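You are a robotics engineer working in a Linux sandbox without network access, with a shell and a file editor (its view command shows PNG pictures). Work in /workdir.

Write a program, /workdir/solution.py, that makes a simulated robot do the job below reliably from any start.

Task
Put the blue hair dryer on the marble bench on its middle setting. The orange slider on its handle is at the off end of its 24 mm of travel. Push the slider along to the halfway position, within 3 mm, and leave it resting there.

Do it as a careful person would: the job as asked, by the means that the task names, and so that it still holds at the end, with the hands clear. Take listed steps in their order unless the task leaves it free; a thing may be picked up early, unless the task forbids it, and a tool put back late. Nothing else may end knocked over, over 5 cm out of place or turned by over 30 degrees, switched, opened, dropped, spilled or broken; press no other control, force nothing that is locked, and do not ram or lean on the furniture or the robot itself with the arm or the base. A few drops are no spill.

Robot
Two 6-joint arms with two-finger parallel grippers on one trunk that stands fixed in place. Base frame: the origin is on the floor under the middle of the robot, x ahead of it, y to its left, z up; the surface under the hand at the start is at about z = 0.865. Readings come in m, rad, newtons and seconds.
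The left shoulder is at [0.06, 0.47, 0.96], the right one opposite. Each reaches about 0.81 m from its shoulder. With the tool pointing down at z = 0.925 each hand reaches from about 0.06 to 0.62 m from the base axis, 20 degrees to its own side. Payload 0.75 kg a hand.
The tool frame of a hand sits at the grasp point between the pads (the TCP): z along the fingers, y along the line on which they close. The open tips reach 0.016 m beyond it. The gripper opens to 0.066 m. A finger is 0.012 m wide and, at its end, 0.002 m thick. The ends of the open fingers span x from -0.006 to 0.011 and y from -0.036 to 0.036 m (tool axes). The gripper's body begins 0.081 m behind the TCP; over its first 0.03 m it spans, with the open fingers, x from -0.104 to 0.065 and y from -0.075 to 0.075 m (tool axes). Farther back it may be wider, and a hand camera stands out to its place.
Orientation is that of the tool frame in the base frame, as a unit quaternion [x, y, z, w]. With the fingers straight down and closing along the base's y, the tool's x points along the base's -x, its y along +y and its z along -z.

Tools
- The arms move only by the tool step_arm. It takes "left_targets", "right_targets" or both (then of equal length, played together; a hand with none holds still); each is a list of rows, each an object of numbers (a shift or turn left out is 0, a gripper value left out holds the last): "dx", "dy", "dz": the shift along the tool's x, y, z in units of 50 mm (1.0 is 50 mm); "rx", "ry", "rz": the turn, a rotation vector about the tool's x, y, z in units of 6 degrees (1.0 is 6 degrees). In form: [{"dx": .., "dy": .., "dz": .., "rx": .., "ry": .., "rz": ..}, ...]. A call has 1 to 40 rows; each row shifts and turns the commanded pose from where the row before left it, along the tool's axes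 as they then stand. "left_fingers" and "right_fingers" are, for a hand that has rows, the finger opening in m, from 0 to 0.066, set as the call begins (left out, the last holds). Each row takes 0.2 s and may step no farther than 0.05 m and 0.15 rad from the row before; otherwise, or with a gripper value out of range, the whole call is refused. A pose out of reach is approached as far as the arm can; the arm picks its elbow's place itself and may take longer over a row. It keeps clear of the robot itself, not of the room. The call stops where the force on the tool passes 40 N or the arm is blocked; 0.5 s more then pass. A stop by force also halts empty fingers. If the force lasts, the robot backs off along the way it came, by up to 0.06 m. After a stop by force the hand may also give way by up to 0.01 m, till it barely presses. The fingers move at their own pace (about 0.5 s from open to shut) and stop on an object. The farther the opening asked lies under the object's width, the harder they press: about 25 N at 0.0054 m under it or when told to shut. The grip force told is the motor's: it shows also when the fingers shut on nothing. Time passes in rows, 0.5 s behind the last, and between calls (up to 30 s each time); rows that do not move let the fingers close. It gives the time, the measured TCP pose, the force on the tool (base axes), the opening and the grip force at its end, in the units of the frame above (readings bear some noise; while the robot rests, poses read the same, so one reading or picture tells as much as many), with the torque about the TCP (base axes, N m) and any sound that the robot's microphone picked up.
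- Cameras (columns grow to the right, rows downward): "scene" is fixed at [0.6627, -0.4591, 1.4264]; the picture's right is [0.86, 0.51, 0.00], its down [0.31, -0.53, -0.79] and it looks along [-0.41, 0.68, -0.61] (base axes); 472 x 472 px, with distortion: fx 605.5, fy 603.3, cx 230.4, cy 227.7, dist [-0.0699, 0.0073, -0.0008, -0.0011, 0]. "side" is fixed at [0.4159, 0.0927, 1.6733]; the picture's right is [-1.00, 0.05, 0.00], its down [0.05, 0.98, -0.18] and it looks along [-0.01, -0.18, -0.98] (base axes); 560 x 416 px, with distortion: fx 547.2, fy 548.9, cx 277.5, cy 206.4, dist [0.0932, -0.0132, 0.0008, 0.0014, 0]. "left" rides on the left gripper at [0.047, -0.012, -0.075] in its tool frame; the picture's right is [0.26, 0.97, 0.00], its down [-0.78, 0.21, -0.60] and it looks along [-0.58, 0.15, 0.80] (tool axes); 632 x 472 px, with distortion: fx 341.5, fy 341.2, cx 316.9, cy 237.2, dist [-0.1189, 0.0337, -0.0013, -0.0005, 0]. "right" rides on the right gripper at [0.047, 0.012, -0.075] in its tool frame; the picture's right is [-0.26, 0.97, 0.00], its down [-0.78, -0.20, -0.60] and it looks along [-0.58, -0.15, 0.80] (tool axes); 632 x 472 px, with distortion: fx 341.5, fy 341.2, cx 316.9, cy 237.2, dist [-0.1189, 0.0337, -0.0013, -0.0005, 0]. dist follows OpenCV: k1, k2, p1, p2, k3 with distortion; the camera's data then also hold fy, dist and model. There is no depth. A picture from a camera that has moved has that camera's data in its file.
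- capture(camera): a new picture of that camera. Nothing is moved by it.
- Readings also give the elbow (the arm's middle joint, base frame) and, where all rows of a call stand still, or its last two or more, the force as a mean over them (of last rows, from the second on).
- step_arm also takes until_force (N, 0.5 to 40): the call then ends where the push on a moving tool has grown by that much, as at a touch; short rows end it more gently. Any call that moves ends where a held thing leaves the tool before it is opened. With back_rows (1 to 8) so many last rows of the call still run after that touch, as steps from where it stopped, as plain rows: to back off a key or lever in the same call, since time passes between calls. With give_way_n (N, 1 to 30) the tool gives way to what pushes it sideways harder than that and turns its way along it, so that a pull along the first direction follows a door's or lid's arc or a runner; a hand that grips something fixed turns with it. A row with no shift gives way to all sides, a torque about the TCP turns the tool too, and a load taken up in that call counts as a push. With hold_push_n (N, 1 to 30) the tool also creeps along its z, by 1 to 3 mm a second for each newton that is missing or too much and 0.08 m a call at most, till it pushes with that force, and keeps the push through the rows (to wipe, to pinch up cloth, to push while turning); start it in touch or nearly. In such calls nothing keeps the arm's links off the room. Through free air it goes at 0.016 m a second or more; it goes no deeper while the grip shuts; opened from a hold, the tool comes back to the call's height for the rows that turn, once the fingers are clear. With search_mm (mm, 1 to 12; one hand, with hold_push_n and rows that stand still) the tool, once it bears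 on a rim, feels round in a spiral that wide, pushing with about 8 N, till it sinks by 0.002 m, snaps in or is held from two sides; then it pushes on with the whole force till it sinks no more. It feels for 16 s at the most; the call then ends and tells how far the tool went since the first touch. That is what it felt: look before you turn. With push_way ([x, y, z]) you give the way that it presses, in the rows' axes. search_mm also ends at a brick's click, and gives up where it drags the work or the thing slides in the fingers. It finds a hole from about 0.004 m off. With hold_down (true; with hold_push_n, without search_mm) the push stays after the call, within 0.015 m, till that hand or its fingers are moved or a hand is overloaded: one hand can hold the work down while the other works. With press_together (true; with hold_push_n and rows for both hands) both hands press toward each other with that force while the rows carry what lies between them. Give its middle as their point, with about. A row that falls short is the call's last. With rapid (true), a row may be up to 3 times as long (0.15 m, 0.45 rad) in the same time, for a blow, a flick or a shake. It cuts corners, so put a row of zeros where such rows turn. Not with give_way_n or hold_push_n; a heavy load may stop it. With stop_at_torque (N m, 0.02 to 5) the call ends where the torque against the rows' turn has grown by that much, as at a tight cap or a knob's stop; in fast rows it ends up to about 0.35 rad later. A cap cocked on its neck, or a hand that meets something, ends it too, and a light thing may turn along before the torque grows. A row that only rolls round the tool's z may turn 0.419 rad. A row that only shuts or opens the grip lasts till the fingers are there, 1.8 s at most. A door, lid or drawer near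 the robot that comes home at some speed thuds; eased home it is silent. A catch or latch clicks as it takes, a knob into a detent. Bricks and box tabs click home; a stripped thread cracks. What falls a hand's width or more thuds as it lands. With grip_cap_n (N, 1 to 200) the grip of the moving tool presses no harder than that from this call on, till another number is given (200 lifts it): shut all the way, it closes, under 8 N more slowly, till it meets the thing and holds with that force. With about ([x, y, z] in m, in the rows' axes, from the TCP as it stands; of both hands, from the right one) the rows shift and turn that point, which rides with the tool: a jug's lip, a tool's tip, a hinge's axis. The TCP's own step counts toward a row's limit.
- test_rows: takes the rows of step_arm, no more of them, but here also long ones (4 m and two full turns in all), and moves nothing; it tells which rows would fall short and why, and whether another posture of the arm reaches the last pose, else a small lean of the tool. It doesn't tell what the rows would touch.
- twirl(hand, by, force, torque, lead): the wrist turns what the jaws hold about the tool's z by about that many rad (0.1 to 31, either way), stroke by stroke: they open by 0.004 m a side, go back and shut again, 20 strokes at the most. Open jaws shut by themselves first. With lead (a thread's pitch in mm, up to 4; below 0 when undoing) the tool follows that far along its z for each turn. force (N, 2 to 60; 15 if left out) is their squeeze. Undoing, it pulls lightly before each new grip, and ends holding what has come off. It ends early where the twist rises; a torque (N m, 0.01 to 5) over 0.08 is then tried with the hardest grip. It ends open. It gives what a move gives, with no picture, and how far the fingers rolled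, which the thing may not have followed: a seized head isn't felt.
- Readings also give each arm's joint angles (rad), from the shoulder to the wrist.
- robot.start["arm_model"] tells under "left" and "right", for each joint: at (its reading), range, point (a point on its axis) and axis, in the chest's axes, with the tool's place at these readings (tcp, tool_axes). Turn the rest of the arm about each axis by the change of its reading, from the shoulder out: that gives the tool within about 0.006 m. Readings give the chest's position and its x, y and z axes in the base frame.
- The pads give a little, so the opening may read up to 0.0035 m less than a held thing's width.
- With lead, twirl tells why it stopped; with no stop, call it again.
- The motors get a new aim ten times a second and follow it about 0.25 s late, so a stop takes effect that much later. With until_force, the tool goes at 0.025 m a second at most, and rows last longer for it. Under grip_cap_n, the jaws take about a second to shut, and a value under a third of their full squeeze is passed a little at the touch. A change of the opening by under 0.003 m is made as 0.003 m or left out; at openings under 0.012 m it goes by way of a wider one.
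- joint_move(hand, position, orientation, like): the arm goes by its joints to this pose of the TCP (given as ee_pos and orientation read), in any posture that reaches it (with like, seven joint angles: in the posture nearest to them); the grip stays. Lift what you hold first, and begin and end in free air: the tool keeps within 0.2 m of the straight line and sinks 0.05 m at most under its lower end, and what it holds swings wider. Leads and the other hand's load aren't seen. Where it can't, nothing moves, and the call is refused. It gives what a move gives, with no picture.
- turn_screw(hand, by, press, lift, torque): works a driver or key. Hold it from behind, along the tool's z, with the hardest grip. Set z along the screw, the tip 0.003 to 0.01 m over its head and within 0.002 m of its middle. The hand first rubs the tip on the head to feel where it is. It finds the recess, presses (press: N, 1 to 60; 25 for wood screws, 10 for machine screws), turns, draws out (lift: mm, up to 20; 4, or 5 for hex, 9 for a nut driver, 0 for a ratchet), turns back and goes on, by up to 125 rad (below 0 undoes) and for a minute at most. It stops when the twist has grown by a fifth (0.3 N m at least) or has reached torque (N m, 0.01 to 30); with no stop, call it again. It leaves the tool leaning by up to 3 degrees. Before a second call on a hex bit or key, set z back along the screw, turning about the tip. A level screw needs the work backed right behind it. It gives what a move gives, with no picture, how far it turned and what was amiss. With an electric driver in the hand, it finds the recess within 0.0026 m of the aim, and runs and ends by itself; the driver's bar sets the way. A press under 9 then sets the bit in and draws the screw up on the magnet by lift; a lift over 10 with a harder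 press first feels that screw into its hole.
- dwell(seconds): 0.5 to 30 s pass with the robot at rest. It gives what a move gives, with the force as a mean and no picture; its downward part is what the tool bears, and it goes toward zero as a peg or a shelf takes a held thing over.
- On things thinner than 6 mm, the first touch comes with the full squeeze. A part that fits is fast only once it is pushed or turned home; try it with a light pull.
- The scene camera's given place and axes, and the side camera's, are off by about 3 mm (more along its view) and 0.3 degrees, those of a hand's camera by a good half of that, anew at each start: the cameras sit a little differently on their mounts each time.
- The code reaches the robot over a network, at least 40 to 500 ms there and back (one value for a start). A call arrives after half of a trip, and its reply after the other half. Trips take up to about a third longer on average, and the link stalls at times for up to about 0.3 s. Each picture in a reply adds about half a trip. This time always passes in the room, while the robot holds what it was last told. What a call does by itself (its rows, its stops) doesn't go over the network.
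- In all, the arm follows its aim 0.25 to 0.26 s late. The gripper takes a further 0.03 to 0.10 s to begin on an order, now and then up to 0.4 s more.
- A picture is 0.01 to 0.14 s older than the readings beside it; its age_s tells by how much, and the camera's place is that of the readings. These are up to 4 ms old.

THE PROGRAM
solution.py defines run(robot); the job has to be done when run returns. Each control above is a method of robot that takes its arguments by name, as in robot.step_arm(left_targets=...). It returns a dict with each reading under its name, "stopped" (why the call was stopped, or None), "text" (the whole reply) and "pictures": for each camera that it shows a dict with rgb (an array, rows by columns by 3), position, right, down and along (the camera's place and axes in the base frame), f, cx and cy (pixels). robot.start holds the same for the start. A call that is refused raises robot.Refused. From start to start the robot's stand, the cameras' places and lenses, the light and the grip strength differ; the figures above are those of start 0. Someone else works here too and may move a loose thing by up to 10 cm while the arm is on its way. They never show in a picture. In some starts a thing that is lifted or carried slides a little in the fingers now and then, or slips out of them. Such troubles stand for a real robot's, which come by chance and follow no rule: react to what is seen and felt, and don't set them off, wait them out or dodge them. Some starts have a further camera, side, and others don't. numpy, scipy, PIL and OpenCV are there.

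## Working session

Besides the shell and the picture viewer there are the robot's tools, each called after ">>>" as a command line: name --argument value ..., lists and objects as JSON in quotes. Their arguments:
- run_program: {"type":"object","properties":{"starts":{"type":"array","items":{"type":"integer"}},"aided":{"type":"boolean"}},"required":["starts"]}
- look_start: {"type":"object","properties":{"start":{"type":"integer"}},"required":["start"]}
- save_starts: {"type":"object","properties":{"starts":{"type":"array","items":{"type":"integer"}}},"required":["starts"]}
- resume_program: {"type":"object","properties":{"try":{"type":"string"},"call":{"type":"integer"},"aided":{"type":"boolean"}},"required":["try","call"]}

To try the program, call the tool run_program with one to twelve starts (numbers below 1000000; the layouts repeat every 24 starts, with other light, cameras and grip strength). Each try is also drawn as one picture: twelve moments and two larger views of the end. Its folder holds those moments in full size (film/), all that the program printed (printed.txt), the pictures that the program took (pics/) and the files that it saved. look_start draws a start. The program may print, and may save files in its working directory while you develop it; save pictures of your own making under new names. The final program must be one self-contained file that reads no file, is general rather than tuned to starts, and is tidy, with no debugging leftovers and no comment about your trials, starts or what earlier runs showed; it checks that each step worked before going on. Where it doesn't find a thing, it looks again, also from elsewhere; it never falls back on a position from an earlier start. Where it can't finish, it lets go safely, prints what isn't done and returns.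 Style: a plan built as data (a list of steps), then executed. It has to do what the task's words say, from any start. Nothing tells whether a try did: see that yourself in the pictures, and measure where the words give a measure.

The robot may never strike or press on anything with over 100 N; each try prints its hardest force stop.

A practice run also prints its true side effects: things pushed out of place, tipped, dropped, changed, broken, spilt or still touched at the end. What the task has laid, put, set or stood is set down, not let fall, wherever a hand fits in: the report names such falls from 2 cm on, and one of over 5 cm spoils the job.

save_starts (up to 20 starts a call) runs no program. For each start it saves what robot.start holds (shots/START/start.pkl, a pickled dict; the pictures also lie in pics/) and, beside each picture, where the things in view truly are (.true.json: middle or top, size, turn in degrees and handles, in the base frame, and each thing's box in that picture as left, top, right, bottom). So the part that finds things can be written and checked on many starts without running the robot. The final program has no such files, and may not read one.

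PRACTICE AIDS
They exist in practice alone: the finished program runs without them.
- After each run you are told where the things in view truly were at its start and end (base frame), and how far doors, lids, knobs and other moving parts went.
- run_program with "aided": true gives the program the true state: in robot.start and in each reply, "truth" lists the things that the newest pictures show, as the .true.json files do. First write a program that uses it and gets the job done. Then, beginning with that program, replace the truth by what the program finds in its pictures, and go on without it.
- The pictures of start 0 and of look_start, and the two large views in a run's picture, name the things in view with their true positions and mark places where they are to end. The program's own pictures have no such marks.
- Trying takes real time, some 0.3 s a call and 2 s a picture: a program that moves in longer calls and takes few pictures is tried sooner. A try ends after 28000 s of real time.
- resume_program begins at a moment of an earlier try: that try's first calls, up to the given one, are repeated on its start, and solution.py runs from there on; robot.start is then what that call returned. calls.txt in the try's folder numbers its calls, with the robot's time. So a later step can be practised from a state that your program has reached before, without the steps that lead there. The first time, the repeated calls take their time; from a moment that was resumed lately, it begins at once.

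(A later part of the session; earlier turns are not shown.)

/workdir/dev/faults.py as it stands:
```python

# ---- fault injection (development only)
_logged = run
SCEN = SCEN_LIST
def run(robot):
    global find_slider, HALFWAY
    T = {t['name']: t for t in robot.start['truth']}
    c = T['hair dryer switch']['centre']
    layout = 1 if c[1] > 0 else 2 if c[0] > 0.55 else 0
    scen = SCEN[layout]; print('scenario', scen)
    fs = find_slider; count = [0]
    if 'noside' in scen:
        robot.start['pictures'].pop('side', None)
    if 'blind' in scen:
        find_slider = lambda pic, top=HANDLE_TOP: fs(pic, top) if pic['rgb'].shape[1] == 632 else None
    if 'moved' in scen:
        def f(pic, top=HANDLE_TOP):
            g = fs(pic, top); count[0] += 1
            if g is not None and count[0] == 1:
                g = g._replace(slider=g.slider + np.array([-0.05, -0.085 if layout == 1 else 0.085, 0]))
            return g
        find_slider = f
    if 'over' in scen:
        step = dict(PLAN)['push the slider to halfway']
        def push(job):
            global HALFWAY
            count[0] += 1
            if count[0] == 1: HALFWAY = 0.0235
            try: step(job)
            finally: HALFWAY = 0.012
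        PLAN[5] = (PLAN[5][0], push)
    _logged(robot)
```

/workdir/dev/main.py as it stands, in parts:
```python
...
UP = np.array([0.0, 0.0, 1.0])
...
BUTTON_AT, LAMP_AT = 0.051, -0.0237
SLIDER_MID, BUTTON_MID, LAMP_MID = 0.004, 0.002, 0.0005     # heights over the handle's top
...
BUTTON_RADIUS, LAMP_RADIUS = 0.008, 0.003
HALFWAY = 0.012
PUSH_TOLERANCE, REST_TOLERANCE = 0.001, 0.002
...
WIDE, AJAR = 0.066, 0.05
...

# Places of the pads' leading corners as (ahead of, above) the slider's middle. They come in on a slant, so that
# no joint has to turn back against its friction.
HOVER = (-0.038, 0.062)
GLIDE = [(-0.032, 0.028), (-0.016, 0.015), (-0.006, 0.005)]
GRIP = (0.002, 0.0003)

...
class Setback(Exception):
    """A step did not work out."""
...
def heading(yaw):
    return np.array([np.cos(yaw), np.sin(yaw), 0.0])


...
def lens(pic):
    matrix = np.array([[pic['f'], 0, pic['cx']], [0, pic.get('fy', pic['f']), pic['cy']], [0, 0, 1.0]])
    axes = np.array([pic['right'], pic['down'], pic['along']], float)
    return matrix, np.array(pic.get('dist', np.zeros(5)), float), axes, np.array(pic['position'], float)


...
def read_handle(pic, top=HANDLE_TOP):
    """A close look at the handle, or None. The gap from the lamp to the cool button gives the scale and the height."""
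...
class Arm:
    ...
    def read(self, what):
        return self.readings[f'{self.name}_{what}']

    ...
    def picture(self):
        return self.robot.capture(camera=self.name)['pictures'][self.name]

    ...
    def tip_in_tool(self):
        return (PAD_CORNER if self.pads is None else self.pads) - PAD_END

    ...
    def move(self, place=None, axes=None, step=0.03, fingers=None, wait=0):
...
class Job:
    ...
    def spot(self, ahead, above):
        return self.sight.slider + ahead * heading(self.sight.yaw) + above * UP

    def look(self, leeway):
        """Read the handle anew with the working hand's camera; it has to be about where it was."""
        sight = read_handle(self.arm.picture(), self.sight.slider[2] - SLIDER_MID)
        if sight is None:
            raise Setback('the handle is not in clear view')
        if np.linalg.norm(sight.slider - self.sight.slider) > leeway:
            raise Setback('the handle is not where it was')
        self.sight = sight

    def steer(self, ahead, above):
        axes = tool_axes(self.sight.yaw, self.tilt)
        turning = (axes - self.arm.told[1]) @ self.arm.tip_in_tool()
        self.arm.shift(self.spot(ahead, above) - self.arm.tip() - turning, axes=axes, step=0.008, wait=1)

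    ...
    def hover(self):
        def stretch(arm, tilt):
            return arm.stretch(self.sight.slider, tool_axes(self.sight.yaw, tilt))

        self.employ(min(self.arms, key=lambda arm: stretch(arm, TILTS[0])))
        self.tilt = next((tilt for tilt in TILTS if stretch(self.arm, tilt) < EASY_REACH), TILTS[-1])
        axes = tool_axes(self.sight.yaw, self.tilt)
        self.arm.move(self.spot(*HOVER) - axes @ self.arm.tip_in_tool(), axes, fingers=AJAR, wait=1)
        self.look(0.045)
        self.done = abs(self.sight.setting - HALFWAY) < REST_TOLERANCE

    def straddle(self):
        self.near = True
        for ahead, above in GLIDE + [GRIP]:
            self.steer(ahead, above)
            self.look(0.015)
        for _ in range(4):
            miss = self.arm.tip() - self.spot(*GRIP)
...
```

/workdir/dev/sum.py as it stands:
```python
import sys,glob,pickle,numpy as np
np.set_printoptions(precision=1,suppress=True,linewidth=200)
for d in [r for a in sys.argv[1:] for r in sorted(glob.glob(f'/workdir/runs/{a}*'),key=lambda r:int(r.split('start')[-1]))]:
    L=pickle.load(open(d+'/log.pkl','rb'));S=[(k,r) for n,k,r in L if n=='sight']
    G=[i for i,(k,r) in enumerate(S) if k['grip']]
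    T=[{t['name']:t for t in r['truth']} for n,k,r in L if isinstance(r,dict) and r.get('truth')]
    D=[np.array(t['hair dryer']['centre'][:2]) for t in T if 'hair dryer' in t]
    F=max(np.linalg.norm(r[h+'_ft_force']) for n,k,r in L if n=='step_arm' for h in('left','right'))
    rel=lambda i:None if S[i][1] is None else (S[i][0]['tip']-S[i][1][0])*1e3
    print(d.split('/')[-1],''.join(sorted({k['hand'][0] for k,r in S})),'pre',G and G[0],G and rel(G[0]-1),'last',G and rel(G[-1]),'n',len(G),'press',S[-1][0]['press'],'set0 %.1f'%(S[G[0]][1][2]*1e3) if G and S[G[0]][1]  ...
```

View /workdir/z.png

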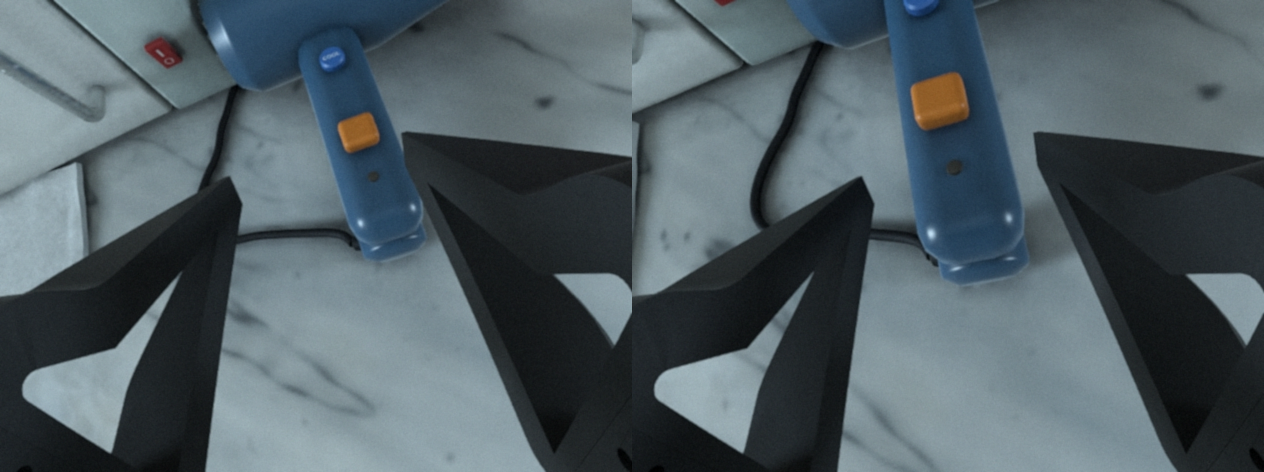

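```bash
cd /workdir; cat > dev/margin.py <<'EOF'
import sys;sys.path.insert(0,'/workdir/dev')
from main import *
import glob,pickle
np.set_printoptions(precision=0,suppress=True,linewidth=200)
def pix(p,X):
    m,d,a,e=lens(p);return cv2.projectPoints(((X-e)@a.T).reshape(1,1,3),np.zeros(3),np.zeros(3),m,d)[0][0,0]
for d in [r for a in sys.argv[1:] for r in sorted(glob.glob(f'/workdir/runs/{a}*'))]:
    L=pickle.load(open(d+'/log.pkl','rb'));o=[];f=None
    for i,(n,k,r) in enumerate(L):
        if n=='sight':
            p=L[i-1][2]['pictures'][k['hand']];f=(p['f'],p['cy'])
            if r is None:o.append(np.nan);continue
            o.append(pix(p,r[0]+(BUTTON_AT+BUTTON_RADIUS-r[2])*heading(r[1])-0.002*UP)[1])
    print(d.split('/')[-1],np.array(f),np.array(o[:14]))
EOF
python dev/margin.py 010 011 012 013
```

```text
010_start11 [342. 237.] [ 70.  58.  37.  56.  59.  67.  67.  66.  67.  74.  79.  87. 153.]
010_start2 [342. 237.] [92. 55. 45. 47. 54. 61. 61. 60. 60. 60. 59. 67. 68. 73.]
010_start3 [342. 237.] [54. 42. 33. 42. 46. 48. 46. 56. 56. 59. 63. 72. 78. 79.]
010_start4 [342. 237.] [ 89.  42.  40.  47.  51.  67.  67.  70.  75.  82. 138.]
010_start5 [342. 237.] [ 89.  61.  39.  51.  57.  67.  67.  67.  76.  83.  89. 142.]
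010_start6 [342. 237.] [53. 37. 29. 38. 49. 57. 57. 56. 56. 56. 56. 64. 65. 70.]
010_start7 [342. 237.] [ 58.  33.  27.  33.  39.  47.  47.  50.  57.  67.  69. 124.]
010_start8 [342. 237.] [ 86.  57.  38.  52.  60.  70.  70.  74.  80.  85.  88. 150.]
011_start100 [342. 237.] [ 80.  39.  35.  31.  49.  57.  57.  59.  66.  72.  78. 139.]
011_start101 [342. 237.] [ 98.  68.  48.  58.  59.  73.  73.  76.  80.  86.  88. 143.]
011_start102 [342. 237.] [ 66.  44.  42.  49.  60.  59.  69.  70.  74.  78.  88. 146.]
011_start103 [342. 237.] [ 54.  46.  38.  37.  44.  59.  59.  64.  69.  73.  76. 130.]
011_start104 [342. 237.] [ 79.  56.  58.  50.  63.  72.  72.  77.  82.  84.  90. 150.]
011_start105 [342. 237.] [ 68.  39.  34.  52.  53.  62.  63.  64.  70.  76.  81. 143.]
011_start106 [342. 237.] [93. 46. 30. 48. 48. 90. 46. 34. 45. 51. 57. 57. 59. 66.]
011_start107 [342. 237.] [ 80.  48.  52.  55.  59.  71.  71.  73.  78.  89. 155.]
011_start108 [342. 237.] [ 64.  42.  35.  43.  51.  61.  61.  62.  72.  81.  83. 131.]
011_start109 [342. 237.] [ 72.  29.  31.  31.  44.  62.  63.  64.  70.  75. 133.]
012_start12 [342. 237.] [ 65.  42.  36.  20.  41.  49.  49.  53.  64.  71.  73. 127.]
012_start13 [342. 237.] [ 46.  68.  37.  30.  40.  44.  50.  51.  51.  60.  71. 130.]
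012_start14 [342. 237.] [56. 35. 38. 43. 45. 55. 55. 59. 67. 73. 76. 80. 88. 94.]
013_start14 [342. 237.] [56. 36. 38. 42. 47. 57. 57. 62. 68. 76. 79. 82. 91. 96.]
013_start15 [342. 237.] [30. 48. nan 47. nan 44. nan 45. nan]
013_start16 [342. 237.] [70. 26. 47. 43. 53. 65. 66. 70. 75. 79. 82. 98.]
```

```bash
cd /workdir; cp dev/main.py dev/main_v1.py; python - <<'EOF'
p='dev/main.py'; s=open(p).read()
def rep(a,b):
    global s
    assert s.count(a)==1,a
    s=s.replace(a,b)
rep("""# Places of the pads' leading corners as (ahead of, above) the slider's middle. They come in on a slant, so that
# no joint has to turn back against its friction.
HOVER = (-0.038, 0.062)
GLIDE = [(-0.032, 0.028), (-0.016, 0.015), (-0.006, 0.005)]
""","""# Places of the pads' leading corners as (ahead of, above) the slider's middle. They line up high over the handle
# and then come in on a slant, so that no joint has to turn back against its friction.
HOVERS = [(-0.038, 0.062), (-0.022, 0.066), (-0.050, 0.095)]
GLIDE = [(-0.038, 0.058), (-0.030, 0.030), (-0.016, 0.015), (-0.006, 0.005)]
""")
rep('''    def look(self, leeway):
        """Read the handle anew with the working hand's camera; it has to be about where it was."""
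        sight = read_handle(self.arm.picture(), self.sight.slider[2] - SLIDER_MID)
        if sight is None:
            raise Setback('the handle is not in clear view')
        if np.linalg.norm(sight.slider - self.sight.slider) > leeway:
            raise Setback('the handle is not where it was')
        self.sight = sight
''','''    def glimpse(self, leeway):
        """Read the handle anew if the working hand's camera shows it clearly; it has to be about where it was."""
        sight = read_handle(self.arm.picture(), self.sight.slider[2] - SLIDER_MID)
        if sight is None:
            return False
        if np.linalg.norm(sight.slider - self.sight.slider) > leeway:
            raise Setback('the handle is not where it was')
        self.sight = sight
        return True

    def look(self, leeway):
        if not self.glimpse(leeway):
            raise Setback('the handle is not in clear view')
''')
rep('''        self.arm.move(self.spot(*HOVER) - axes @ self.arm.tip_in_tool(), axes, fingers=AJAR, wait=1)
        self.look(0.045)
        self.done = abs(self.sight.setting - HALFWAY) < REST_TOLERANCE

    def straddle(self):
        self.near = True
        for ahead, above in GLIDE + [GRIP]:
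            self.steer(ahead, above)
            self.look(0.015)
''','''        for ahead, above in HOVERS:
            self.arm.move(self.spot(ahead, above) - axes @ self.arm.tip_in_tool(), axes, fingers=AJAR, wait=1)
            if self.glimpse(0.045):
                self.done = abs(self.sight.setting - HALFWAY) < REST_TOLERANCE
                return
        raise Setback('the handle is not in clear view')

    def straddle(self):
        self.near = True
        seen = True
        for ahead, above in GLIDE:
            self.steer(ahead, above)
            seen, seen_before = self.glimpse(0.02), seen
            if not (seen or seen_before):
                raise Setback('the handle is out of view')
        self.steer(*GRIP)
        self.look(0.015)
''')
open(p,'w').write(s)
EOF
python dev/tfind.py main | tail -12
cat dev/main.py dev/tail.py > solution.py; sed "s/SCEN_LIST/['noside', 'noside', 'noside']/" dev/faults.py >> solution.py
```

```text
5 right (np.float64(1.4), array([0.019, 0.021, 0.   ]), -18)
8 right (np.float64(1.44), array([-0.003, -0.007,  0.   ]), -18)
14 right (np.float64(1.34), array([ 0.017, -0.021,  0.   ]), -18)
18 left (np.float64(1.29), array([0.007, 0.011, 0.   ]), 18)
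24 left (np.float64(1.31), array([0.014, 0.016, 0.   ]), 18)
37 left (np.float64(1.31), array([0.009, 0.008, 0.   ]), 18)
scene 40 found 40.0 ok 40 min score 1.09 max err 0.013 max yaw 6.0
right 40 found 17.0 ok 14 min score 1.36 max err 0.030 max yaw 15.0
left 40 found 8.0 ok 5 min score 1.25 max err 0.032 max yaw 15.0
side 40 found 40.0 ok 40 min score 1.48 max err 0.006 max yaw 3.0
```

>>> run_program --starts '[15,17,18,19,20,21,22,23]' --aided true

```text
start 15: the program ran to its end; ended at 39 s after 35 calls; force stops 0; side effects: none; picture: runs/014_start15/film.png
truly, at the start (base frame, m): hair dryer switch middle [0.523, -0.025, 0.926], slid to 0.0 (shut 0.0, open 0.024); hair dryer cool button middle [0.574, -0.025, 0.924], slid to -0.0 (shut 0.0, open 0.003); hot towel cabinet switch middle [0.628, 0.075, 0.93], turned to -0.0 degrees (shut 0.0, open 18.0); hair straightener switch middle [0.539, -0.337, 0.903], turned to -0.0 degrees (shut 0.0, open 18.0); hair dryer middle [0.573, -0.06, 0.907], turned -90.0 degrees; white flannel middle [0.556, 0.297, 0.868], its own corners [[0.478, 0.381, 0.868], [0.473, 0.224, 0.869], [0.63, 0.217, 0.87], [0.635, 0.373, 0.869]], 100% lying open; hot towel cabinet door middle [0.64, 0.239, 0.974], turned to 0.0 degrees (shut 0.0, open 105.0); hair straightener middle [0.54, -0.445, 0.882], turned -90.0 degrees; heated roller set switch middle [0.719, -0.262, 0.909], turned to -0.0 degrees (shut 0.0, open 18.0); hair straightener jaw middle [0.54, -0.495, 0.905], turned to -0.0 degrees (shut 0.0, open 10.0); hot towel cabinet middle [0.761, 0.21, 0.97], turned -90.0 degrees; wax disc middle [0.655, -0.4, 0.886], turned -90.0 degrees
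truly, at the end (base frame, m): hair dryer switch middle [0.534, -0.024, 0.926], slid to 0.0119 (shut 0.0, open 0.024); hair dryer cool button middle [0.573, -0.024, 0.924], slid to -0.0 (shut 0.0, open 0.003); hair dryer middle [0.571, -0.059, 0.907], turned -91.0 degrees; hot towel cabinet switch middle [0.628, 0.075, 0.93], turned to -0.0 degrees (shut 0.0, open 18.0); hair straightener switch middle [0.539, -0.337, 0.903], turned to -0.0 degrees (shut 0.0, open 18.0); white flannel middle [0.556, 0.297, 0.868], its own corners [[0.478, 0.381, 0.868], [0.473, 0.224, 0.869], [0.63, 0.217, 0.87], [0.635, 0.373, 0.869]], 100% lying open; hot towel cabinet door middle [0.64, 0.239, 0.974], turned to 0.0 degrees (shut 0.0, open 105.0); hair straightener middle [0.54, -0.445, 0.882], turned -90.0 degrees; heated roller middle [0.772, -0.096, 0.939], turned -90.0 degrees; heated roller set switch middle [0.719, -0.262, 0.909], turned to -0.0 degrees (shut 0.0, open 18.0); heated roller middle [0.772, -0.138, 0.939], turned -10.0 degrees; heated roller middle [0.772, -0.18, 0.939], turned 70.0 degrees; hair dryer cord middle [0.758, -0.019, 0.888]; heated roller middle [0.772, -0.222, 0.939], turned 150.0 degrees; heated roller set lid middle [0.799, -0.18, 0.983], turned to -0.0 degrees (shut 0.0, open 98.0)
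truly, parts that move: hair dryer switch slides from 0 (shut) to 24 (open) mm: 0 at the start, 0 to 11.9 on the way, 11.9 at the end; hair dryer cool button slides from 0 (shut) to 3 (open) mm: -0 at the start, -0 to -0 on the way, -0 at the end; hot towel cabinet switch turns from 0 (shut) to 18 (open) degrees: -0 at the start, -0 to -0 on the way, -0 at the end; hair straightener switch turns from 0 (shut) to 18 (open) degrees: -0 at the start, -0 to -0 on the way, -0 at the end; hot towel cabinet door turns from 0 (shut) to 105 (open) degrees: 0 at the start, 0 to 0 on the way, 0 at the end; heated roller set switch turns from 0 (shut) to 18 (open) degrees: -0 at the start, -0 to -0 on the way, -0 at the end; hair straightener jaw turns from 0 (shut) to 10 (open) degrees: -0 at the start, -0 to -0 on the way, -0 at the end; heated roller set lid turns from 0 (shut) to 98 (open) degrees: -0 at the start, -0 to -0 on the way, -0 at the end
scenario noside
The slider rests at 12.1 mm of its 24 mm: the middle setting.

start 17: the program ran to its end; ended at 38 s after 35 calls; force stops 0; side effects: none; picture: runs/014_start17/film.png
truly, at the start (base frame, m): hair dryer switch middle [0.573, -0.025, 0.926], slid to 0.0 (shut 0.0, open 0.024); white flannel middle [0.606, 0.297, 0.868], its own corners [[0.528, 0.381, 0.868], [0.523, 0.224, 0.869], [0.68, 0.216, 0.87], [0.685, 0.373, 0.869]], 100% lying open; hair dryer cool button middle [0.624, -0.025, 0.924], slid to -0.0 (shut 0.0, open 0.003); hot towel cabinet switch middle [0.678, 0.075, 0.93], turned to -0.0 degrees (shut 0.0, open 18.0); hot towel cabinet door middle [0.69, 0.239, 0.974], turned to 0.0 degrees (shut 0.0, open 105.0); hair dryer middle [0.623, -0.06, 0.907], turned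 -90.0 degrees; hair straightener switch middle [0.589, -0.337, 0.903], turned to -0.0 degrees (shut 0.0, open 18.0)
truly, at the end (base frame, m): hair dryer switch middle [0.584, -0.025, 0.926], slid to 0.012 (shut 0.0, open 0.024); hair dryer cool button middle [0.623, -0.025, 0.924], slid to -0.0 (shut 0.0, open 0.003); hair dryer middle [0.622, -0.06, 0.907], turned -90.0 degrees; hair straightener switch middle [0.589, -0.337, 0.903], turned to -0.0 degrees (shut 0.0, open 18.0); hot towel cabinet switch middle [0.678, 0.075, 0.93], turned to -0.0 degrees (shut 0.0, open 18.0); white flannel middle [0.606, 0.297, 0.868], its own corners [[0.528, 0.381, 0.868], [0.523, 0.224, 0.869], [0.68, 0.216, 0.87], [0.685, 0.373, 0.869]], 100% lying open; hair straightener middle [0.59, -0.445, 0.882], turned -90.0 degrees; hot towel cabinet door middle [0.69, 0.239, 0.974], turned to 0.0 degrees (shut 0.0, open 105.0); heated roller set switch middle [0.769, -0.262, 0.909], turned to -0.0 degrees (shut 0.0, open 18.0)
truly, parts that move: hair dryer switch slides from 0 (shut) to 24 (open) mm: 0 at the start, 0 to 12 on the way, 12 at the end; hair dryer cool button slides from 0 (shut) to 3 (open) mm: -0 at the start, -0 to -0 on the way, -0 at the end; hot towel cabinet switch turns from 0 (shut) to 18 (open) degrees: -0 at the start, -0 to -0 on the way, -0 at the end; hot towel cabinet door turns from 0 (shut) to 105 (open) degrees: 0 at the start, 0 to 0 on the way, 0 at the end; hair straightener switch turns from 0 (shut) to 18 (open) degrees: -0 at the start, -0 to -0 on the way, -0 at the end; heated roller set switch turns from 0 (shut) to 18 (open) degrees: -0 at the start, -0 to -0 on the way, -0 at the end; heated roller set lid turns from 0 (shut) to 98 (open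) degrees: -0 at the start, -0 to -0 on the way, -0 at the end
scenario noside
The slider rests at 12.2 mm of its 24 mm: the middle setting.

start 18: the program ran to its end; ended at 39 s after 37 calls; force stops 0; side effects: none; picture: runs/014_start18/film.png
truly, at the start (base frame, m): hair dryer switch middle [0.523, -0.025, 0.926], slid to 0.0 (shut 0.0, open 0.024); hair straightener switch middle [0.539, -0.337, 0.903], turned to -0.0 degrees (shut 0.0, open 18.0); hair straightener middle [0.54, -0.445, 0.882], turned -90.0 degrees; hair dryer cool button middle [0.574, -0.025, 0.924], slid to -0.0 (shut 0.0, open 0.003); hair dryer middle [0.573, -0.06, 0.907], turned -90.0 degrees; hair straightener jaw middle [0.54, -0.495, 0.905], turned to -0.0 degrees (shut 0.0, open 10.0); wax disc middle [0.655, -0.4, 0.886], turned -90.0 degrees; wax disc middle [0.655, -0.4, 0.872], turned -90.0 degrees; heated roller set switch middle [0.719, -0.262, 0.909], turned to -0.0 degrees (shut 0.0, open 18.0); hot towel cabinet switch middle [0.628, 0.075, 0.93], turned to -0.0 degrees (shut 0.0, open 18.0); white flannel middle [0.556, 0.297, 0.868], its own corners [[0.478, 0.381, 0.868], [0.473, 0.224, 0.869], [0.63, 0.217, 0.87], [0.635, 0.373, 0.869]], 100% lying open; hot towel cabinet door middle [0.64, 0.239, 0.974], turned to 0.0 degrees (shut 0.0, open 105.0); wax disc middle [0.655, -0.447, 0.872], turned -90.0 degrees; wax warmer dial middle [0.702, -0.43, 0.902], turned to 0.0 degrees (shut 0.0, open 100.0); heated roller middle [0.772, -0.222, 0.939], turned 150.0 degrees; heated roller middle [0.772, -0.18, 0.939], turned 70.0 degrees
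truly, at the end (base frame, m): hair dryer switch middle [0.535, -0.025, 0.926], slid to 0.012 (shut 0.0, open 0.024); hair dryer cool button middle [0.574, -0.025, 0.924], slid to -0.0 (shut 0.0, open 0.003); hair dryer middle [0.573, -0.06, 0.907], turned -90.0 degrees; hair straightener switch middle [0.539, -0.337, 0.903], turned to -0.0 degrees (shut 0.0, open 18.0); hot towel cabinet switch middle [0.628, 0.075, 0.93], turned to -0.0 degrees (shut 0.0, open 18.0); white flannel middle [0.556, 0.297, 0.868], its own corners [[0.478, 0.381, 0.868], [0.473, 0.224, 0.869], [0.63, 0.217, 0.87], [0.635, 0.373, 0.869]], 100% lying open; hair straightener middle [0.54, -0.445, 0.882], turned -90.0 degrees; hot towel cabinet door middle [0.64, 0.239, 0.974], turned to 0.0 degrees (shut 0.0, open 105.0); heated roller set switch middle [0.719, -0.262, 0.909], turned to -0.0 degrees (shut 0.0, open 18.0); heated roller middle [0.772, -0.096, 0.939], turned -90.0 degrees; heated roller middle [0.772, -0.138, 0.939], turned -10.0 degrees; heated roller middle [0.772, -0.18, 0.939], turned 70.0 degrees; hair dryer cord middle [0.758, -0.019, 0.888]; heated roller middle [0.772, -0.222, 0.939], turned 150.0 degrees; heated roller set lid middle [0.799, -0.18, 0.983], turned to -0.0 degrees (shut 0.0, open 98.0); wax disc middle [0.655, -0.4, 0.886], turned -90.0 degrees
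truly, parts that move: hair dryer switch slides from 0 (shut) to 24 (open) mm: 0 at the start, 0 to 12.5 on the way, 12 at the end; hair straightener switch turns from 0 (shut) to 18 (open) degrees: -0 at the start, -0 to -0 on the way, -0 at the end; hair dryer cool button slides from 0 (shut) to 3 (open) mm: -0 at the start, -0 to -0 on the way, -0 at the end; hair straightener jaw turns from 0 (shut) to 10 (open) degrees: -0 at the start, -0 to -0 on the way, -0 at the end; heated roller set switch turns from 0 (shut) to 18 (open) degrees: -0 at the start, -0 to -0 on the way, -0 at the end; hot towel cabinet switch turns from 0 (shut) to 18 (open) degrees: -0 at the start, -0 to -0 on the way, -0 at the end; hot towel cabinet door turns from 0 (shut) to 105 (open) degrees: 0 at the start, 0 to 0 on the way, 0 at the end; wax warmer dial turns from 0 (shut) to 100 (open) degrees: 0 at the start, 0 to 0 on the way, 0 at the end
scenario noside
The slider rests at 11.1 mm of its 24 mm: the middle setting.

start 19: the program ran to its end; ended at 48 s after 33 calls; force stops 0; side effects: none; picture: runs/014_start19/film.png
truly, at the start (base frame, m): hair dryer switch middle [0.523, 0.025, 0.926], slid to 0.0 (shut 0.0, open 0.024); hair straightener switch middle [0.539, -0.287, 0.903], turned to -0.0 degrees (shut 0.0, open 18.0); hair dryer cool button middle [0.574, 0.025, 0.924], slid to -0.0 (shut 0.0, open 0.003); hair dryer middle [0.573, -0.01, 0.907], turned -90.0 degrees; hair straightener middle [0.54, -0.395, 0.882], turned -90.0 degrees; hot towel cabinet switch middle [0.628, 0.125, 0.93], turned to -0.0 degrees (shut 0.0, open 18.0); hot towel cabinet door middle [0.64, 0.289, 0.974], turned to 0.0 degrees (shut 0.0, open 105.0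); white flannel middle [0.556, 0.347, 0.868], its own corners [[0.478, 0.431, 0.868], [0.473, 0.274, 0.869], [0.63, 0.267, 0.87], [0.635, 0.423, 0.869]], 100% lying open; hair straightener jaw middle [0.54, -0.445, 0.905], turned to -0.0 degrees (shut 0.0, open 10.0); heated roller set switch middle [0.719, -0.212, 0.909], turned to -0.0 degrees (shut 0.0, open 18.0); wax disc middle [0.655, -0.35, 0.886], turned -90.0 degrees; wax disc middle [0.655, -0.35, 0.872], turned -90.0 degrees; heated roller middle [0.772, -0.13, 0.939], turned 70.0 degrees; heated roller middle [0.772, -0.088, 0.939], turned -10.0 degrees; heated roller middle [0.772, -0.172, 0.939], turned 150.0 degrees
truly, at the end (base frame, m): hair dryer switch middle [0.533, 0.023, 0.926], slid to 0.0119 (shut 0.0, open 0.024); hair dryer cool button middle [0.572, 0.024, 0.924], slid to -0.0 (shut 0.0, open 0.003); hot towel cabinet switch middle [0.628, 0.125, 0.93], turned to -0.0 degrees (shut 0.0, open 18.0); hair dryer middle [0.572, -0.011, 0.907], turned -89.0 degrees; hair straightener switch middle [0.539, -0.287, 0.903], turned to -0.0 degrees (shut 0.0, open 18.0); hot towel cabinet door middle [0.64, 0.289, 0.974], turned to 0.0 degrees (shut 0.0, open 105.0); hair straightener middle [0.54, -0.395, 0.882], turned -90.0 degrees; hair straightener jaw middle [0.54, -0.445, 0.905], turned to -0.0 degrees (shut 0.0, open 10.0); white flannel middle [0.556, 0.347, 0.868], its own corners [[0.478, 0.431, 0.868], [0.473, 0.274, 0.869], [0.63, 0.267, 0.87], [0.635, 0.423, 0.869]], 100% lying open; hot towel cabinet middle [0.761, 0.26, 0.97], turned -90.0 degrees; hair dryer cord middle [0.757, 0.031, 0.888]; heated roller middle [0.772, -0.046, 0.939], turned -90.0 degrees; hair tools drawer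 middle [0.42, -0.45, 0.712], slid to 0.0 (shut 0.0, open 0.368); wax disc middle [0.655, -0.35, 0.886], turned -90.0 degrees; wax disc middle [0.655, -0.35, 0.872], turned -90.0 degrees; heated roller middle [0.772, -0.088, 0.939], turned -10.0 degrees
truly, parts that move: hair dryer switch slides from 0 (shut) to 24 (open) mm: 0 at the start, 0 to 11.9 on the way, 11.9 at the end; hair straightener switch turns from 0 (shut) to 18 (open) degrees: -0 at the start, -0 to -0 on the way, -0 at the end; hair dryer cool button slides from 0 (shut) to 3 (open) mm: -0 at the start, -0 to -0 on the way, -0 at the end; hot towel cabinet switch turns from 0 (shut) to 18 (open) degrees: -0 at the start, -0 to -0 on the way, -0 at the end; hot towel cabinet door turns from 0 (shut) to 105 (open) degrees: 0 at the start, 0 to 0 on the way, 0 at the end; hair straightener jaw turns from 0 (shut) to 10 (open) degrees: -0 at the start, -0 to -0 on the way, -0 at the end; heated roller set switch turns from 0 (shut) to 18 (open) degrees: -0 at the start, -0 to -0 on the way, -0 at the end; heated roller set lid turns from 0 (shut) to 98 (open) degrees: -0 at the start, -0 to -0 on the way, -0 at the end
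scenario noside
The slider rests at 12.1 mm of its 24 mm: the middle setting.

start 20: the program ran to its end; ended at 39 s after 37 calls; force stops 0; side effects: none; picture: runs/014_start20/film.png
truly, at the start (base frame, m): hair dryer switch middle [0.573, -0.025, 0.926], slid to 0.0 (shut 0.0, open 0.024); hair dryer cool button middle [0.624, -0.025, 0.924], slid to -0.0 (shut 0.0, open 0.003); hair straightener switch middle [0.589, -0.337, 0.903], turned to -0.0 degrees (shut 0.0, open 18.0); hair dryer middle [0.623, -0.06, 0.907], turned -90.0 degrees; hair straightener middle [0.59, -0.445, 0.882], turned -90.0 degrees; hot towel cabinet switch middle [0.678, 0.075, 0.93], turned to -0.0 degrees (shut 0.0, open 18.0)
truly, at the end (base frame, m): hair dryer switch middle [0.585, -0.025, 0.926], slid to 0.012 (shut 0.0, open 0.024); hair dryer cool button middle [0.624, -0.025, 0.924], slid to -0.0 (shut 0.0, open 0.003); hair dryer middle [0.623, -0.06, 0.907], turned -90.0 degrees; hair straightener switch middle [0.589, -0.337, 0.903], turned to -0.0 degrees (shut 0.0, open 18.0); hot towel cabinet switch middle [0.678, 0.075, 0.93], turned to -0.0 degrees (shut 0.0, open 18.0); white flannel middle [0.606, 0.297, 0.868], its own corners [[0.528, 0.381, 0.868], [0.523, 0.224, 0.869], [0.68, 0.217, 0.87], [0.685, 0.373, 0.869]], 100% lying open; hair straightener middle [0.59, -0.445, 0.882], turned -90.0 degrees; hot towel cabinet door middle [0.69, 0.239, 0.974], turned to 0.0 degrees (shut 0.0, open 105.0)
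truly, parts that move: hair dryer switch slides from 0 (shut) to 24 (open) mm: 0 at the start, 0 to 12.1 on the way, 12 at the end; hair dryer cool button slides from 0 (shut) to 3 (open) mm: -0 at the start, -0 to -0 on the way, -0 at the end; hair straightener switch turns from 0 (shut) to 18 (open) degrees: -0 at the start, -0 to -0 on the way, -0 at the end; hot towel cabinet switch turns from 0 (shut) to 18 (open) degrees: -0 at the start, -0 to -0 on the way, -0 at the end; hot towel cabinet door turns from 0 (shut) to 105 (open) degrees: 0 at the start, 0 to 0 on the way, 0 at the end; heated roller set switch turns from 0 (shut) to 18 (open) degrees: -0 at the start, -0 to -0 on the way, -0 at the end; heated roller set lid turns from 0 (shut) to 98 (open) degrees: -0 at the start, -0 to -0 on the way, -0 at the end
scenario noside
The slider rests at 11.7 mm of its 24 mm: the middle setting.

start 21: the program ran to its end; ended at 42 s after 35 calls; force stops 0; side effects: none; picture: runs/014_start21/film.png
truly, at the start (base frame, m): hair dryer switch middle [0.523, -0.025, 0.926], slid to 0.0 (shut 0.0, open 0.024); hair straightener switch middle [0.539, -0.337, 0.903], turned to -0.0 degrees (shut 0.0, open 18.0); hair dryer cool button middle [0.574, -0.025, 0.924], slid to -0.0 (shut 0.0, open 0.003); hair dryer middle [0.573, -0.06, 0.907], turned -90.0 degrees; hair straightener middle [0.54, -0.445, 0.882], turned -90.0 degrees; hot towel cabinet switch middle [0.628, 0.075, 0.93], turned to -0.0 degrees (shut 0.0, open 18.0); hot towel cabinet door middle [0.64, 0.239, 0.974], turned to 0.0 degrees (shut 0.0, open 105.0); white flannel middle [0.556, 0.297, 0.868], its own corners [[0.478, 0.381, 0.868], [0.473, 0.224, 0.869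], [0.63, 0.217, 0.87], [0.635, 0.373, 0.869]], 100% lying open; hair straightener jaw middle [0.54, -0.495, 0.905], turned to -0.0 degrees (shut 0.0, open 10.0)
truly, at the end (base frame, m): hair dryer switch middle [0.533, -0.025, 0.926], slid to 0.0119 (shut 0.0, open 0.024); hair dryer cool button middle [0.572, -0.025, 0.924], slid to -0.0 (shut 0.0, open 0.003); hair dryer middle [0.571, -0.06, 0.907], turned -90.0 degrees; hot towel cabinet switch middle [0.628, 0.075, 0.93], turned to -0.0 degrees (shut 0.0, open 18.0); hair straightener switch middle [0.539, -0.337, 0.903], turned to -0.0 degrees (shut 0.0, open 18.0); white flannel middle [0.556, 0.297, 0.868], its own corners [[0.478, 0.381, 0.868], [0.473, 0.224, 0.869], [0.63, 0.217, 0.87], [0.635, 0.373, 0.869]], 100% lying open; hot towel cabinet door middle [0.64, 0.239, 0.974], turned to 0.0 degrees (shut 0.0, open 105.0); hair straightener middle [0.54, -0.445, 0.882], turned -90.0 degrees; heated roller set switch middle [0.719, -0.262, 0.909], turned to -0.0 degrees (shut 0.0, open 18.0); heated roller middle [0.772, -0.096, 0.939], turned -90.0 degrees; heated roller middle [0.772, -0.138, 0.939], turned -10.0 degrees; heated roller middle [0.772, -0.18, 0.939], turned 70.0 degrees; hair dryer cord middle [0.758, -0.019, 0.888]; heated roller middle [0.772, -0.222, 0.939], turned 150.0 degrees; heated roller set lid middle [0.799, -0.18, 0.983], turned to -0.0 degrees (shut 0.0, open 98.0); wax disc middle [0.655, -0.4, 0.886], turned -90.0 degrees
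truly, parts that move: hair dryer switch slides from 0 (shut) to 24 (open) mm: 0 at the start, 0 to 11.9 on the way, 11.9 at the end; hair straightener switch turns from 0 (shut) to 18 (open) degrees: -0 at the start, -0 to -0 on the way, -0 at the end; hair dryer cool button slides from 0 (shut) to 3 (open) mm: -0 at the start, -0 to -0 on the way, -0 at the end; hot towel cabinet switch turns from 0 (shut) to 18 (open) degrees: -0 at the start, -0 to -0 on the way, -0 at the end; hot towel cabinet door turns from 0 (shut) to 105 (open) degrees: 0 at the start, 0 to 0 on the way, 0 at the end; hair straightener jaw turns from 0 (shut) to 10 (open) degrees: -0 at the start, -0 to -0 on the way, -0 at the end; heated roller set switch turns from 0 (shut) to 18 (open) degrees: -0 at the start, -0 to -0 on the way, -0 at the end; heated roller set lid turns from 0 (shut) to 98 (open) degrees: -0 at the start, -0 to -0 on the way, -0 at the end
scenario noside
The slider rests at 11.9 mm of its 24 mm: the middle setting.

start 22: the program ran to its end; ended at 149 s after 98 calls; force stops 0; side effects: none; picture: runs/014_start22/film.png
truly, at the start (base frame, m): hair dryer switch middle [0.523, 0.025, 0.926], slid to 0.0 (shut 0.0, open 0.024); hair dryer cool button middle [0.574, 0.025, 0.924], slid to -0.0 (shut 0.0, open 0.003); hot towel cabinet switch middle [0.628, 0.125, 0.93], turned to -0.0 degrees (shut 0.0, open 18.0); hair straightener switch middle [0.539, -0.287, 0.903], turned to -0.0 degrees (shut 0.0, open 18.0); hot towel cabinet door middle [0.64, 0.289, 0.974], turned to 0.0 degrees (shut 0.0, open 105.0); white flannel middle [0.556, 0.347, 0.868], its own corners [[0.478, 0.431, 0.868], [0.473, 0.274, 0.869], [0.63, 0.267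, 0.87], [0.635, 0.423, 0.869]], 100% lying open; hair dryer middle [0.573, -0.01, 0.907], turned -90.0 degrees; hair straightener middle [0.54, -0.395, 0.882], turned -90.0 degrees
truly, at the end (base frame, m): hair dryer switch middle [0.517, 0.032, 0.926], slid to 0.0 (shut 0.0, open 0.024); hair dryer cool button middle [0.568, 0.029, 0.924], slid to -0.0 (shut 0.0, open 0.003); hot towel cabinet switch middle [0.628, 0.125, 0.93], turned to -0.0 degrees (shut 0.0, open 18.0); hair dryer middle [0.565, -0.006, 0.907], turned -93.0 degrees; hair straightener switch middle [0.539, -0.287, 0.903], turned to -0.0 degrees (shut 0.0, open 18.0); hot towel cabinet door middle [0.64, 0.289, 0.974], turned to -0.0 degrees (shut 0.0, open 105.0); hair straightener middle [0.54, -0.395, 0.882], turned -90.0 degrees; hair straightener jaw middle [0.54, -0.445, 0.905], turned to -0.0 degrees (shut 0.0, open 10.0); white flannel middle [0.556, 0.347, 0.868], its own corners [[0.478, 0.431, 0.868], [0.473, 0.274, 0.869], [0.63, 0.267, 0.87], [0.635, 0.423, 0.869]], 100% lying open; hair dryer cord middle [0.758, 0.033, 0.888]; hot towel cabinet middle [0.761, 0.26, 0.97], turned -90.0 degrees; heated roller middle [0.772, -0.046, 0.939], turned -90.0 degrees; hair tools drawer middle [0.42, -0.45, 0.712], slid to 0.0 (shut 0.0, open 0.368); wax disc middle [0.655, -0.35, 0.886], turned -90.0 degrees; heated roller middle [0.772, -0.088, 0.939], turned -10.0 degrees
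truly, parts that move: hair dryer switch slides from 0 (shut) to 24 (open) mm: 0 at the start, 0 to 0 on the way, 0 at the end; hair dryer cool button slides from 0 (shut) to 3 (open) mm: -0 at the start, -0 to -0 on the way, -0 at the end; hot towel cabinet switch turns from 0 (shut) to 18 (open) degrees: -0 at the start, -0 to -0 on the way, -0 at the end; hair straightener switch turns from 0 (shut) to 18 (open) degrees: -0 at the start, -0 to -0 on the way, -0 at the end; hot towel cabinet door turns from 0 (shut) to 105 (open) degrees: 0 at the start, 0 to 0 on the way, -0 at the end; hair straightener jaw turns from 0 (shut) to 10 (open) degrees: -0 at the start, -0 to -0 on the way, -0 at the end; hair tools drawer slides from 0 (shut) to 368 (open) mm: 0 at the start, 0 to 0 on the way, 0 at the end; heated roller set switch turns from 0 (shut) to 18 (open) degrees: -0 at the start, -0 to -0 on the way, -0 at the end
scenario noside
Could not grip the slider: the slider is not between the fingers.
Could not grip the slider: the slider is not between the fingers.
Could not grip the slider: the slider is not between the fingers.
Could not grip the slider: the slider is not between the fingers.
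Could not grip the slider: the slider is not between the fingers.
Not done: the slider was not seen to rest at the middle setting.

start 23: the program ran to its end; ended at 44 s after 37 calls; force stops 0; side effects: none; picture: runs/014_start23/film.png
truly, at the start (base frame, m): hair dryer switch middle [0.573, -0.025, 0.926], slid to 0.0 (shut 0.0, open 0.024); hair straightener switch middle [0.589, -0.337, 0.903], turned to -0.0 degrees (shut 0.0, open 18.0); hair dryer cool button middle [0.624, -0.025, 0.924], slid to -0.0 (shut 0.0, open 0.003); hair straightener middle [0.59, -0.445, 0.882], turned -90.0 degrees; hot towel cabinet switch middle [0.678, 0.075, 0.93], turned to -0.0 degrees (shut 0.0, open 18.0); hair dryer middle [0.623, -0.06, 0.907], turned -90.0 degrees; white flannel middle [0.606, 0.297, 0.868], its own corners [[0.528, 0.381, 0.868], [0.523, 0.224, 0.869], [0.68, 0.216, 0.87], [0.685, 0.373, 0.869]], 100% lying open; hot towel cabinet door middle [0.69, 0.239, 0.974], turned to 0.0 degrees (shut 0.0, open 105.0); hair straightener jaw middle [0.59, -0.495, 0.905], turned to -0.0 degrees (shut 0.0, open 10.0); wax disc middle [0.705, -0.4, 0.886], turned -90.0 degrees; wax disc middle [0.705, -0.4, 0.872], turned -90.0 degrees; heated roller set switch middle [0.769, -0.262, 0.909], turned to -0.0 degrees (shut 0.0, open 18.0); wax disc middle [0.705, -0.447, 0.872], turned -90.0 degrees
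truly, at the end (base frame, m): hair dryer switch middle [0.583, -0.024, 0.926], slid to 0.012 (shut 0.0, open 0.024); hair dryer cool button middle [0.623, -0.024, 0.924], slid to -0.0 (shut 0.0, open 0.003); hair dryer middle [0.621, -0.059, 0.907], turned -91.0 degrees; hair straightener switch middle [0.589, -0.337, 0.903], turned to -0.0 degrees (shut 0.0, open 18.0); hot towel cabinet switch middle [0.678, 0.075, 0.93], turned to -0.0 degrees (shut 0.0, open 18.0); white flannel middle [0.606, 0.297, 0.868], its own corners [[0.528, 0.381, 0.868], [0.523, 0.224, 0.869], [0.68, 0.216, 0.87], [0.685, 0.373, 0.869]], 100% lying open; hair straightener middle [0.59, -0.445, 0.882], turned -90.0 degrees; hot towel cabinet door middle [0.69, 0.239, 0.974], turned to 0.0 degrees (shut 0.0, open 105.0); heated roller set switch middle [0.769, -0.262, 0.909], turned to -0.0 degrees (shut 0.0, open 18.0)
truly, parts that move: hair dryer switch slides from 0 (shut) to 24 (open) mm: 0 at the start, 0 to 12 on the way, 12 at the end; hair straightener switch turns from 0 (shut) to 18 (open) degrees: -0 at the start, -0 to -0 on the way, -0 at the end; hair dryer cool button slides from 0 (shut) to 3 (open) mm: -0 at the start, -0 to -0 on the way, -0 at the end; hot towel cabinet switch turns from 0 (shut) to 18 (open) degrees: -0 at the start, -0 to -0 on the way, -0 at the end; hot towel cabinet door turns from 0 (shut) to 105 (open) degrees: 0 at the start, 0 to 0 on the way, 0 at the end; hair straightener jaw turns from 0 (shut) to 10 (open) degrees: -0 at the start, -0 to -0 on the way, -0 at the end; heated roller set switch turns from 0 (shut) to 18 (open) degrees: -0 at the start, -0 to -0 on the way, -0 at the end; heated roller set lid turns from 0 (shut) to 98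 (open) degrees: -0 at the start, -0 to -0 on the way, -0 at the end
scenario noside
The slider rests at 12.4 mm of its 24 mm: the middle setting.
```

```bash
cd /workdir; python dev/sum.py 014 2>&1 | cut -c1-170; cut -c1-190 runs/014_start22/out.txt | sed -n '1,28p'; ls runs/014_start22/pics | grep png | head -14
```

```text
014_start15 r pre 6 [2.2 0.2 1.4] last [ 2.5 -0.3  0.7] n 6 press 0 set0 4.5 none 0 Fmax 26 grip 33 dryer [-2.  1.] NOSIDE
014_start17 r pre 6 [ 2.6 -0.4  0.1] last [ 3.1  0.7 -0.1] n 6 press 0 set0 1.9 none 0 Fmax 29 grip 34 dryer [-1.  0.] NOSIDE
014_start18 r pre 6 [ 0.9 -0.4  0.6] last [1.1 0.3 1.6] n 7 press 0 set0 4.2 none 0 Fmax 29 grip 24 dryer [0. 0.] NOSIDE
014_start19 l pre 6 [ 1.6 -0.7 -0.5] last [ 2.4  0.2 -0.4] n 5 press 0 set0 4.5 none 0 Fmax 23 grip 24 dryer [-1. -1.] NOSIDE
014_start20 r pre 7 [3.7 1.3 0.4] last [ 3.5  1.  -0.3] n 6 press 0 set0 2.5 none 0 Fmax 31 grip 33 dryer [0. 0.] NOSIDE
014_start21 r pre 6 [ 2.3 -0.3  1.3] last [ 3.5 -0.9  1.2] n 6 press 0 set0 3.9 none 0 Fmax 26 grip 22 dryer [-2.  0.] NOSIDE
014_start22 l pre [] [] last [] n 0 press 0  none 0 Fmax 23 grip 26 dryer [-8.  4.] NOSIDE
014_start23 r pre 6 [ 2.  -0.2  0.3] last [ 3.9 -1.2  1.7] n 7 press 0 set0 1.0 none 0 Fmax 31 grip 30 dryer [-2.  1.] NOSIDE
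pads [array([ 7.4,  2.7, 16.7]), array([ 7.1,  1. , 16.3])]

3 r [ 271.5 -298.3 1089.5] F [9 9 5] w66.0   TRUE 0.0 [0.573, -0.01] -90.0 
5 l [ 379.1  102.2 1076.4] F [0 1 5] w66.0   TRUE 0.0 [0.573, -0.01] -90.0 
8 l [ 380.1  100.5 1073.8] F [ 1 -3  5] w66.0   TRUE 0.0 [0.573, -0.01] -90.0 
12 l [ 379.4  100.3 1073.4] F [-4  7 -2] w66.0   TRUE 0.0 [0.573, -0.01] -90.0 
14 l [ 478.5   30.1 1002.2] F [-10  15  -1] w50.1   TRUE 0.0 [0.573, -0.01] -90.0 | err [-1.7  0.7  1.8] rel [-37.8 -15.5  91.8] see 1.1 yaw 3.7 
16 l [480.8  42.4 969.5] F [-9 19 -2] w50.1   TRUE 0.0 [0.573, -0.01] -90.0 | err [0.9 1.8 2.8] rel [-39.1  -3.8  59. ] see 1.5 yaw 4.3 
19 l [488.3  40.7 945.3] F [-1 -1  6] w50.1   TRUE 0.0 [0.573, -0.01] -90.0 | err [-0.8 -1.3  7.6] rel [-34.5  -7.   33.1] see 1.7 yaw 4.5 
22 l [505.7  48.4 921.6] F [-11  14   2] w50.1   TRUE 0.0 [0.573, -0.01] -90.0 | err [-2.   0.6  2. ] rel [-19.1   0.5   5.4] see 1.8 yaw 5.2 
24 l [520.3  45.9 922.4] F [-12  17   0] w50.1   TRUE 0.0 [0.573, -0.01] -90.0 | err [-0.5 -0.7  3.2] rel [-2.5 -0.5  4.8] see 1.6 yaw 4.8 
26 l [523.4  47.5 918.6] F [-10  13   3] w50.1   TRUE 0.0 [0.573, -0.01] -90.0 | err [-1.8  0.2  3.9] rel [ 0.2  0.9 -0.1] see 1.7 yaw 4.9 
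29 l [523.8  47.  918.5] F [-10  11   3] w39.6   TRUE 0.0 [0.573, -0.009] -91.0 
30 l [524.6  46.2 921.5] F [-11  18  -2] w39.6   TRUE 0.0 [0.574, -0.009] -90.0 
32 l [524.8  46.2 921.6] F [-3  3  1] w65.7   TRUE 0.0 [0.572, -0.009] -90.0 
36 l [483.2  43.7 984.7] F [ 4 -3 -9] w65.7   TRUE 0.0 [0.572, -0.009] -90.0 
38 l [ 384.    95.5 1058. ] F [ 10 -16   4] w65.7   TRUE 0.0 [0.572, -0.009] -90.0 
39 l [ 383.1   96.  1058. ] F [ 10 -15   3] w65.7   TRUE 0.0 [0.572, -0.009] -90.0 
41 l [ 479.3   31.2 1002.1] F [-10  15  -1] w49.8   TRUE 0.0 [0.572, -0.009] -90.0 | err [0.3 0.8 1.7] rel [-35.6 -15.5  91.3] see 1.1 yaw 3.3 
44 l [478.1  41.  974.1] F [0 3 3] w49.8   TRUE 0.0 [0.572, -0.009] -90.0 | err [ 1.6 -0.9  7. ] rel [-40.1  -6.5  64.2] see 1.4 yaw 3.9 
47 l [484.9  45.  938.7] F [-2  2  5] w49.8   TRUE 0.0 [0.572, -0.009] -90.0 | err [-1.8 -1.3  5.8] rel [-38.3  -4.8  26.6] see 1.8 yaw 4.5 
50 l [506.8  50.2 925. ] F [-12  15   1] w49.8   TRUE 0.0 [0.572, -0.009] -90.0 | err [-2.2  0.4  3.7] rel [-16.    1.8   8.6] see 1.8 yaw 4.7 
52 l [517.   45.9 921.1] F [-14  17   1] w49.8   TRUE 0.0 [0.572, -0.009] -90.0 | err [-2.  -1.5  3.4] rel [-4.9 -1.9  3.2] see 1.6 yaw 4.4 
54 l [524.2  50.6 918.2] F [-13  16   1] w49.8   TRUE 0.0 [0.572, -0.009] -90.0 | err [-1.6  1.   3.4] rel [ 2.4  3.  -1. ] see 1.5 yaw 4.7 
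57 l [524.8  49.3 918.4] F [-9 11  2] w39.6   TRUE -0.0 [0.571, -0.008] -92.0 
58 l [525.4  48.5 921.9] F [-13  19  -2] w39.6   TRUE 0.0 [0.572, -0.008] -91.0 
60 l [525.9  48.3 922.6] F [-5  7  2] w65.7   TRUE 0.0 [0.569, -0.008] -91.0 
64 l [484.3  44.8 985.2] F [ 1 -1 -8] w65.7   TRUE 0.0 [0.569, -0.008] -91.0 
000_left.png
000_right.png
000_scene.png
000_side.png
001_scene.png
009_left.png
011_left.png
014_left.png
016_left.png
019_left.png
021_left.png
029_scene.png
032_left.png
035_left.png
```

```bash
cd /workdir; python dev/spots.py 014_start22 0 2 5; python - <<'EOF'
import cv2,numpy as np
z=cv2.imread('/workdir/z.png')
a=np.hstack([cv2.imread(f'/workdir/runs/014_start22/pics/{n}_left.png') for n in('009','021')])
a=np.pad(a,((0,0),(0,z.shape[1]-a.shape[1]),(0,0)))
cv2.imwrite('/workdir/z.png',np.vstack([z,a]))
EOF
```

```text
(no output)
```

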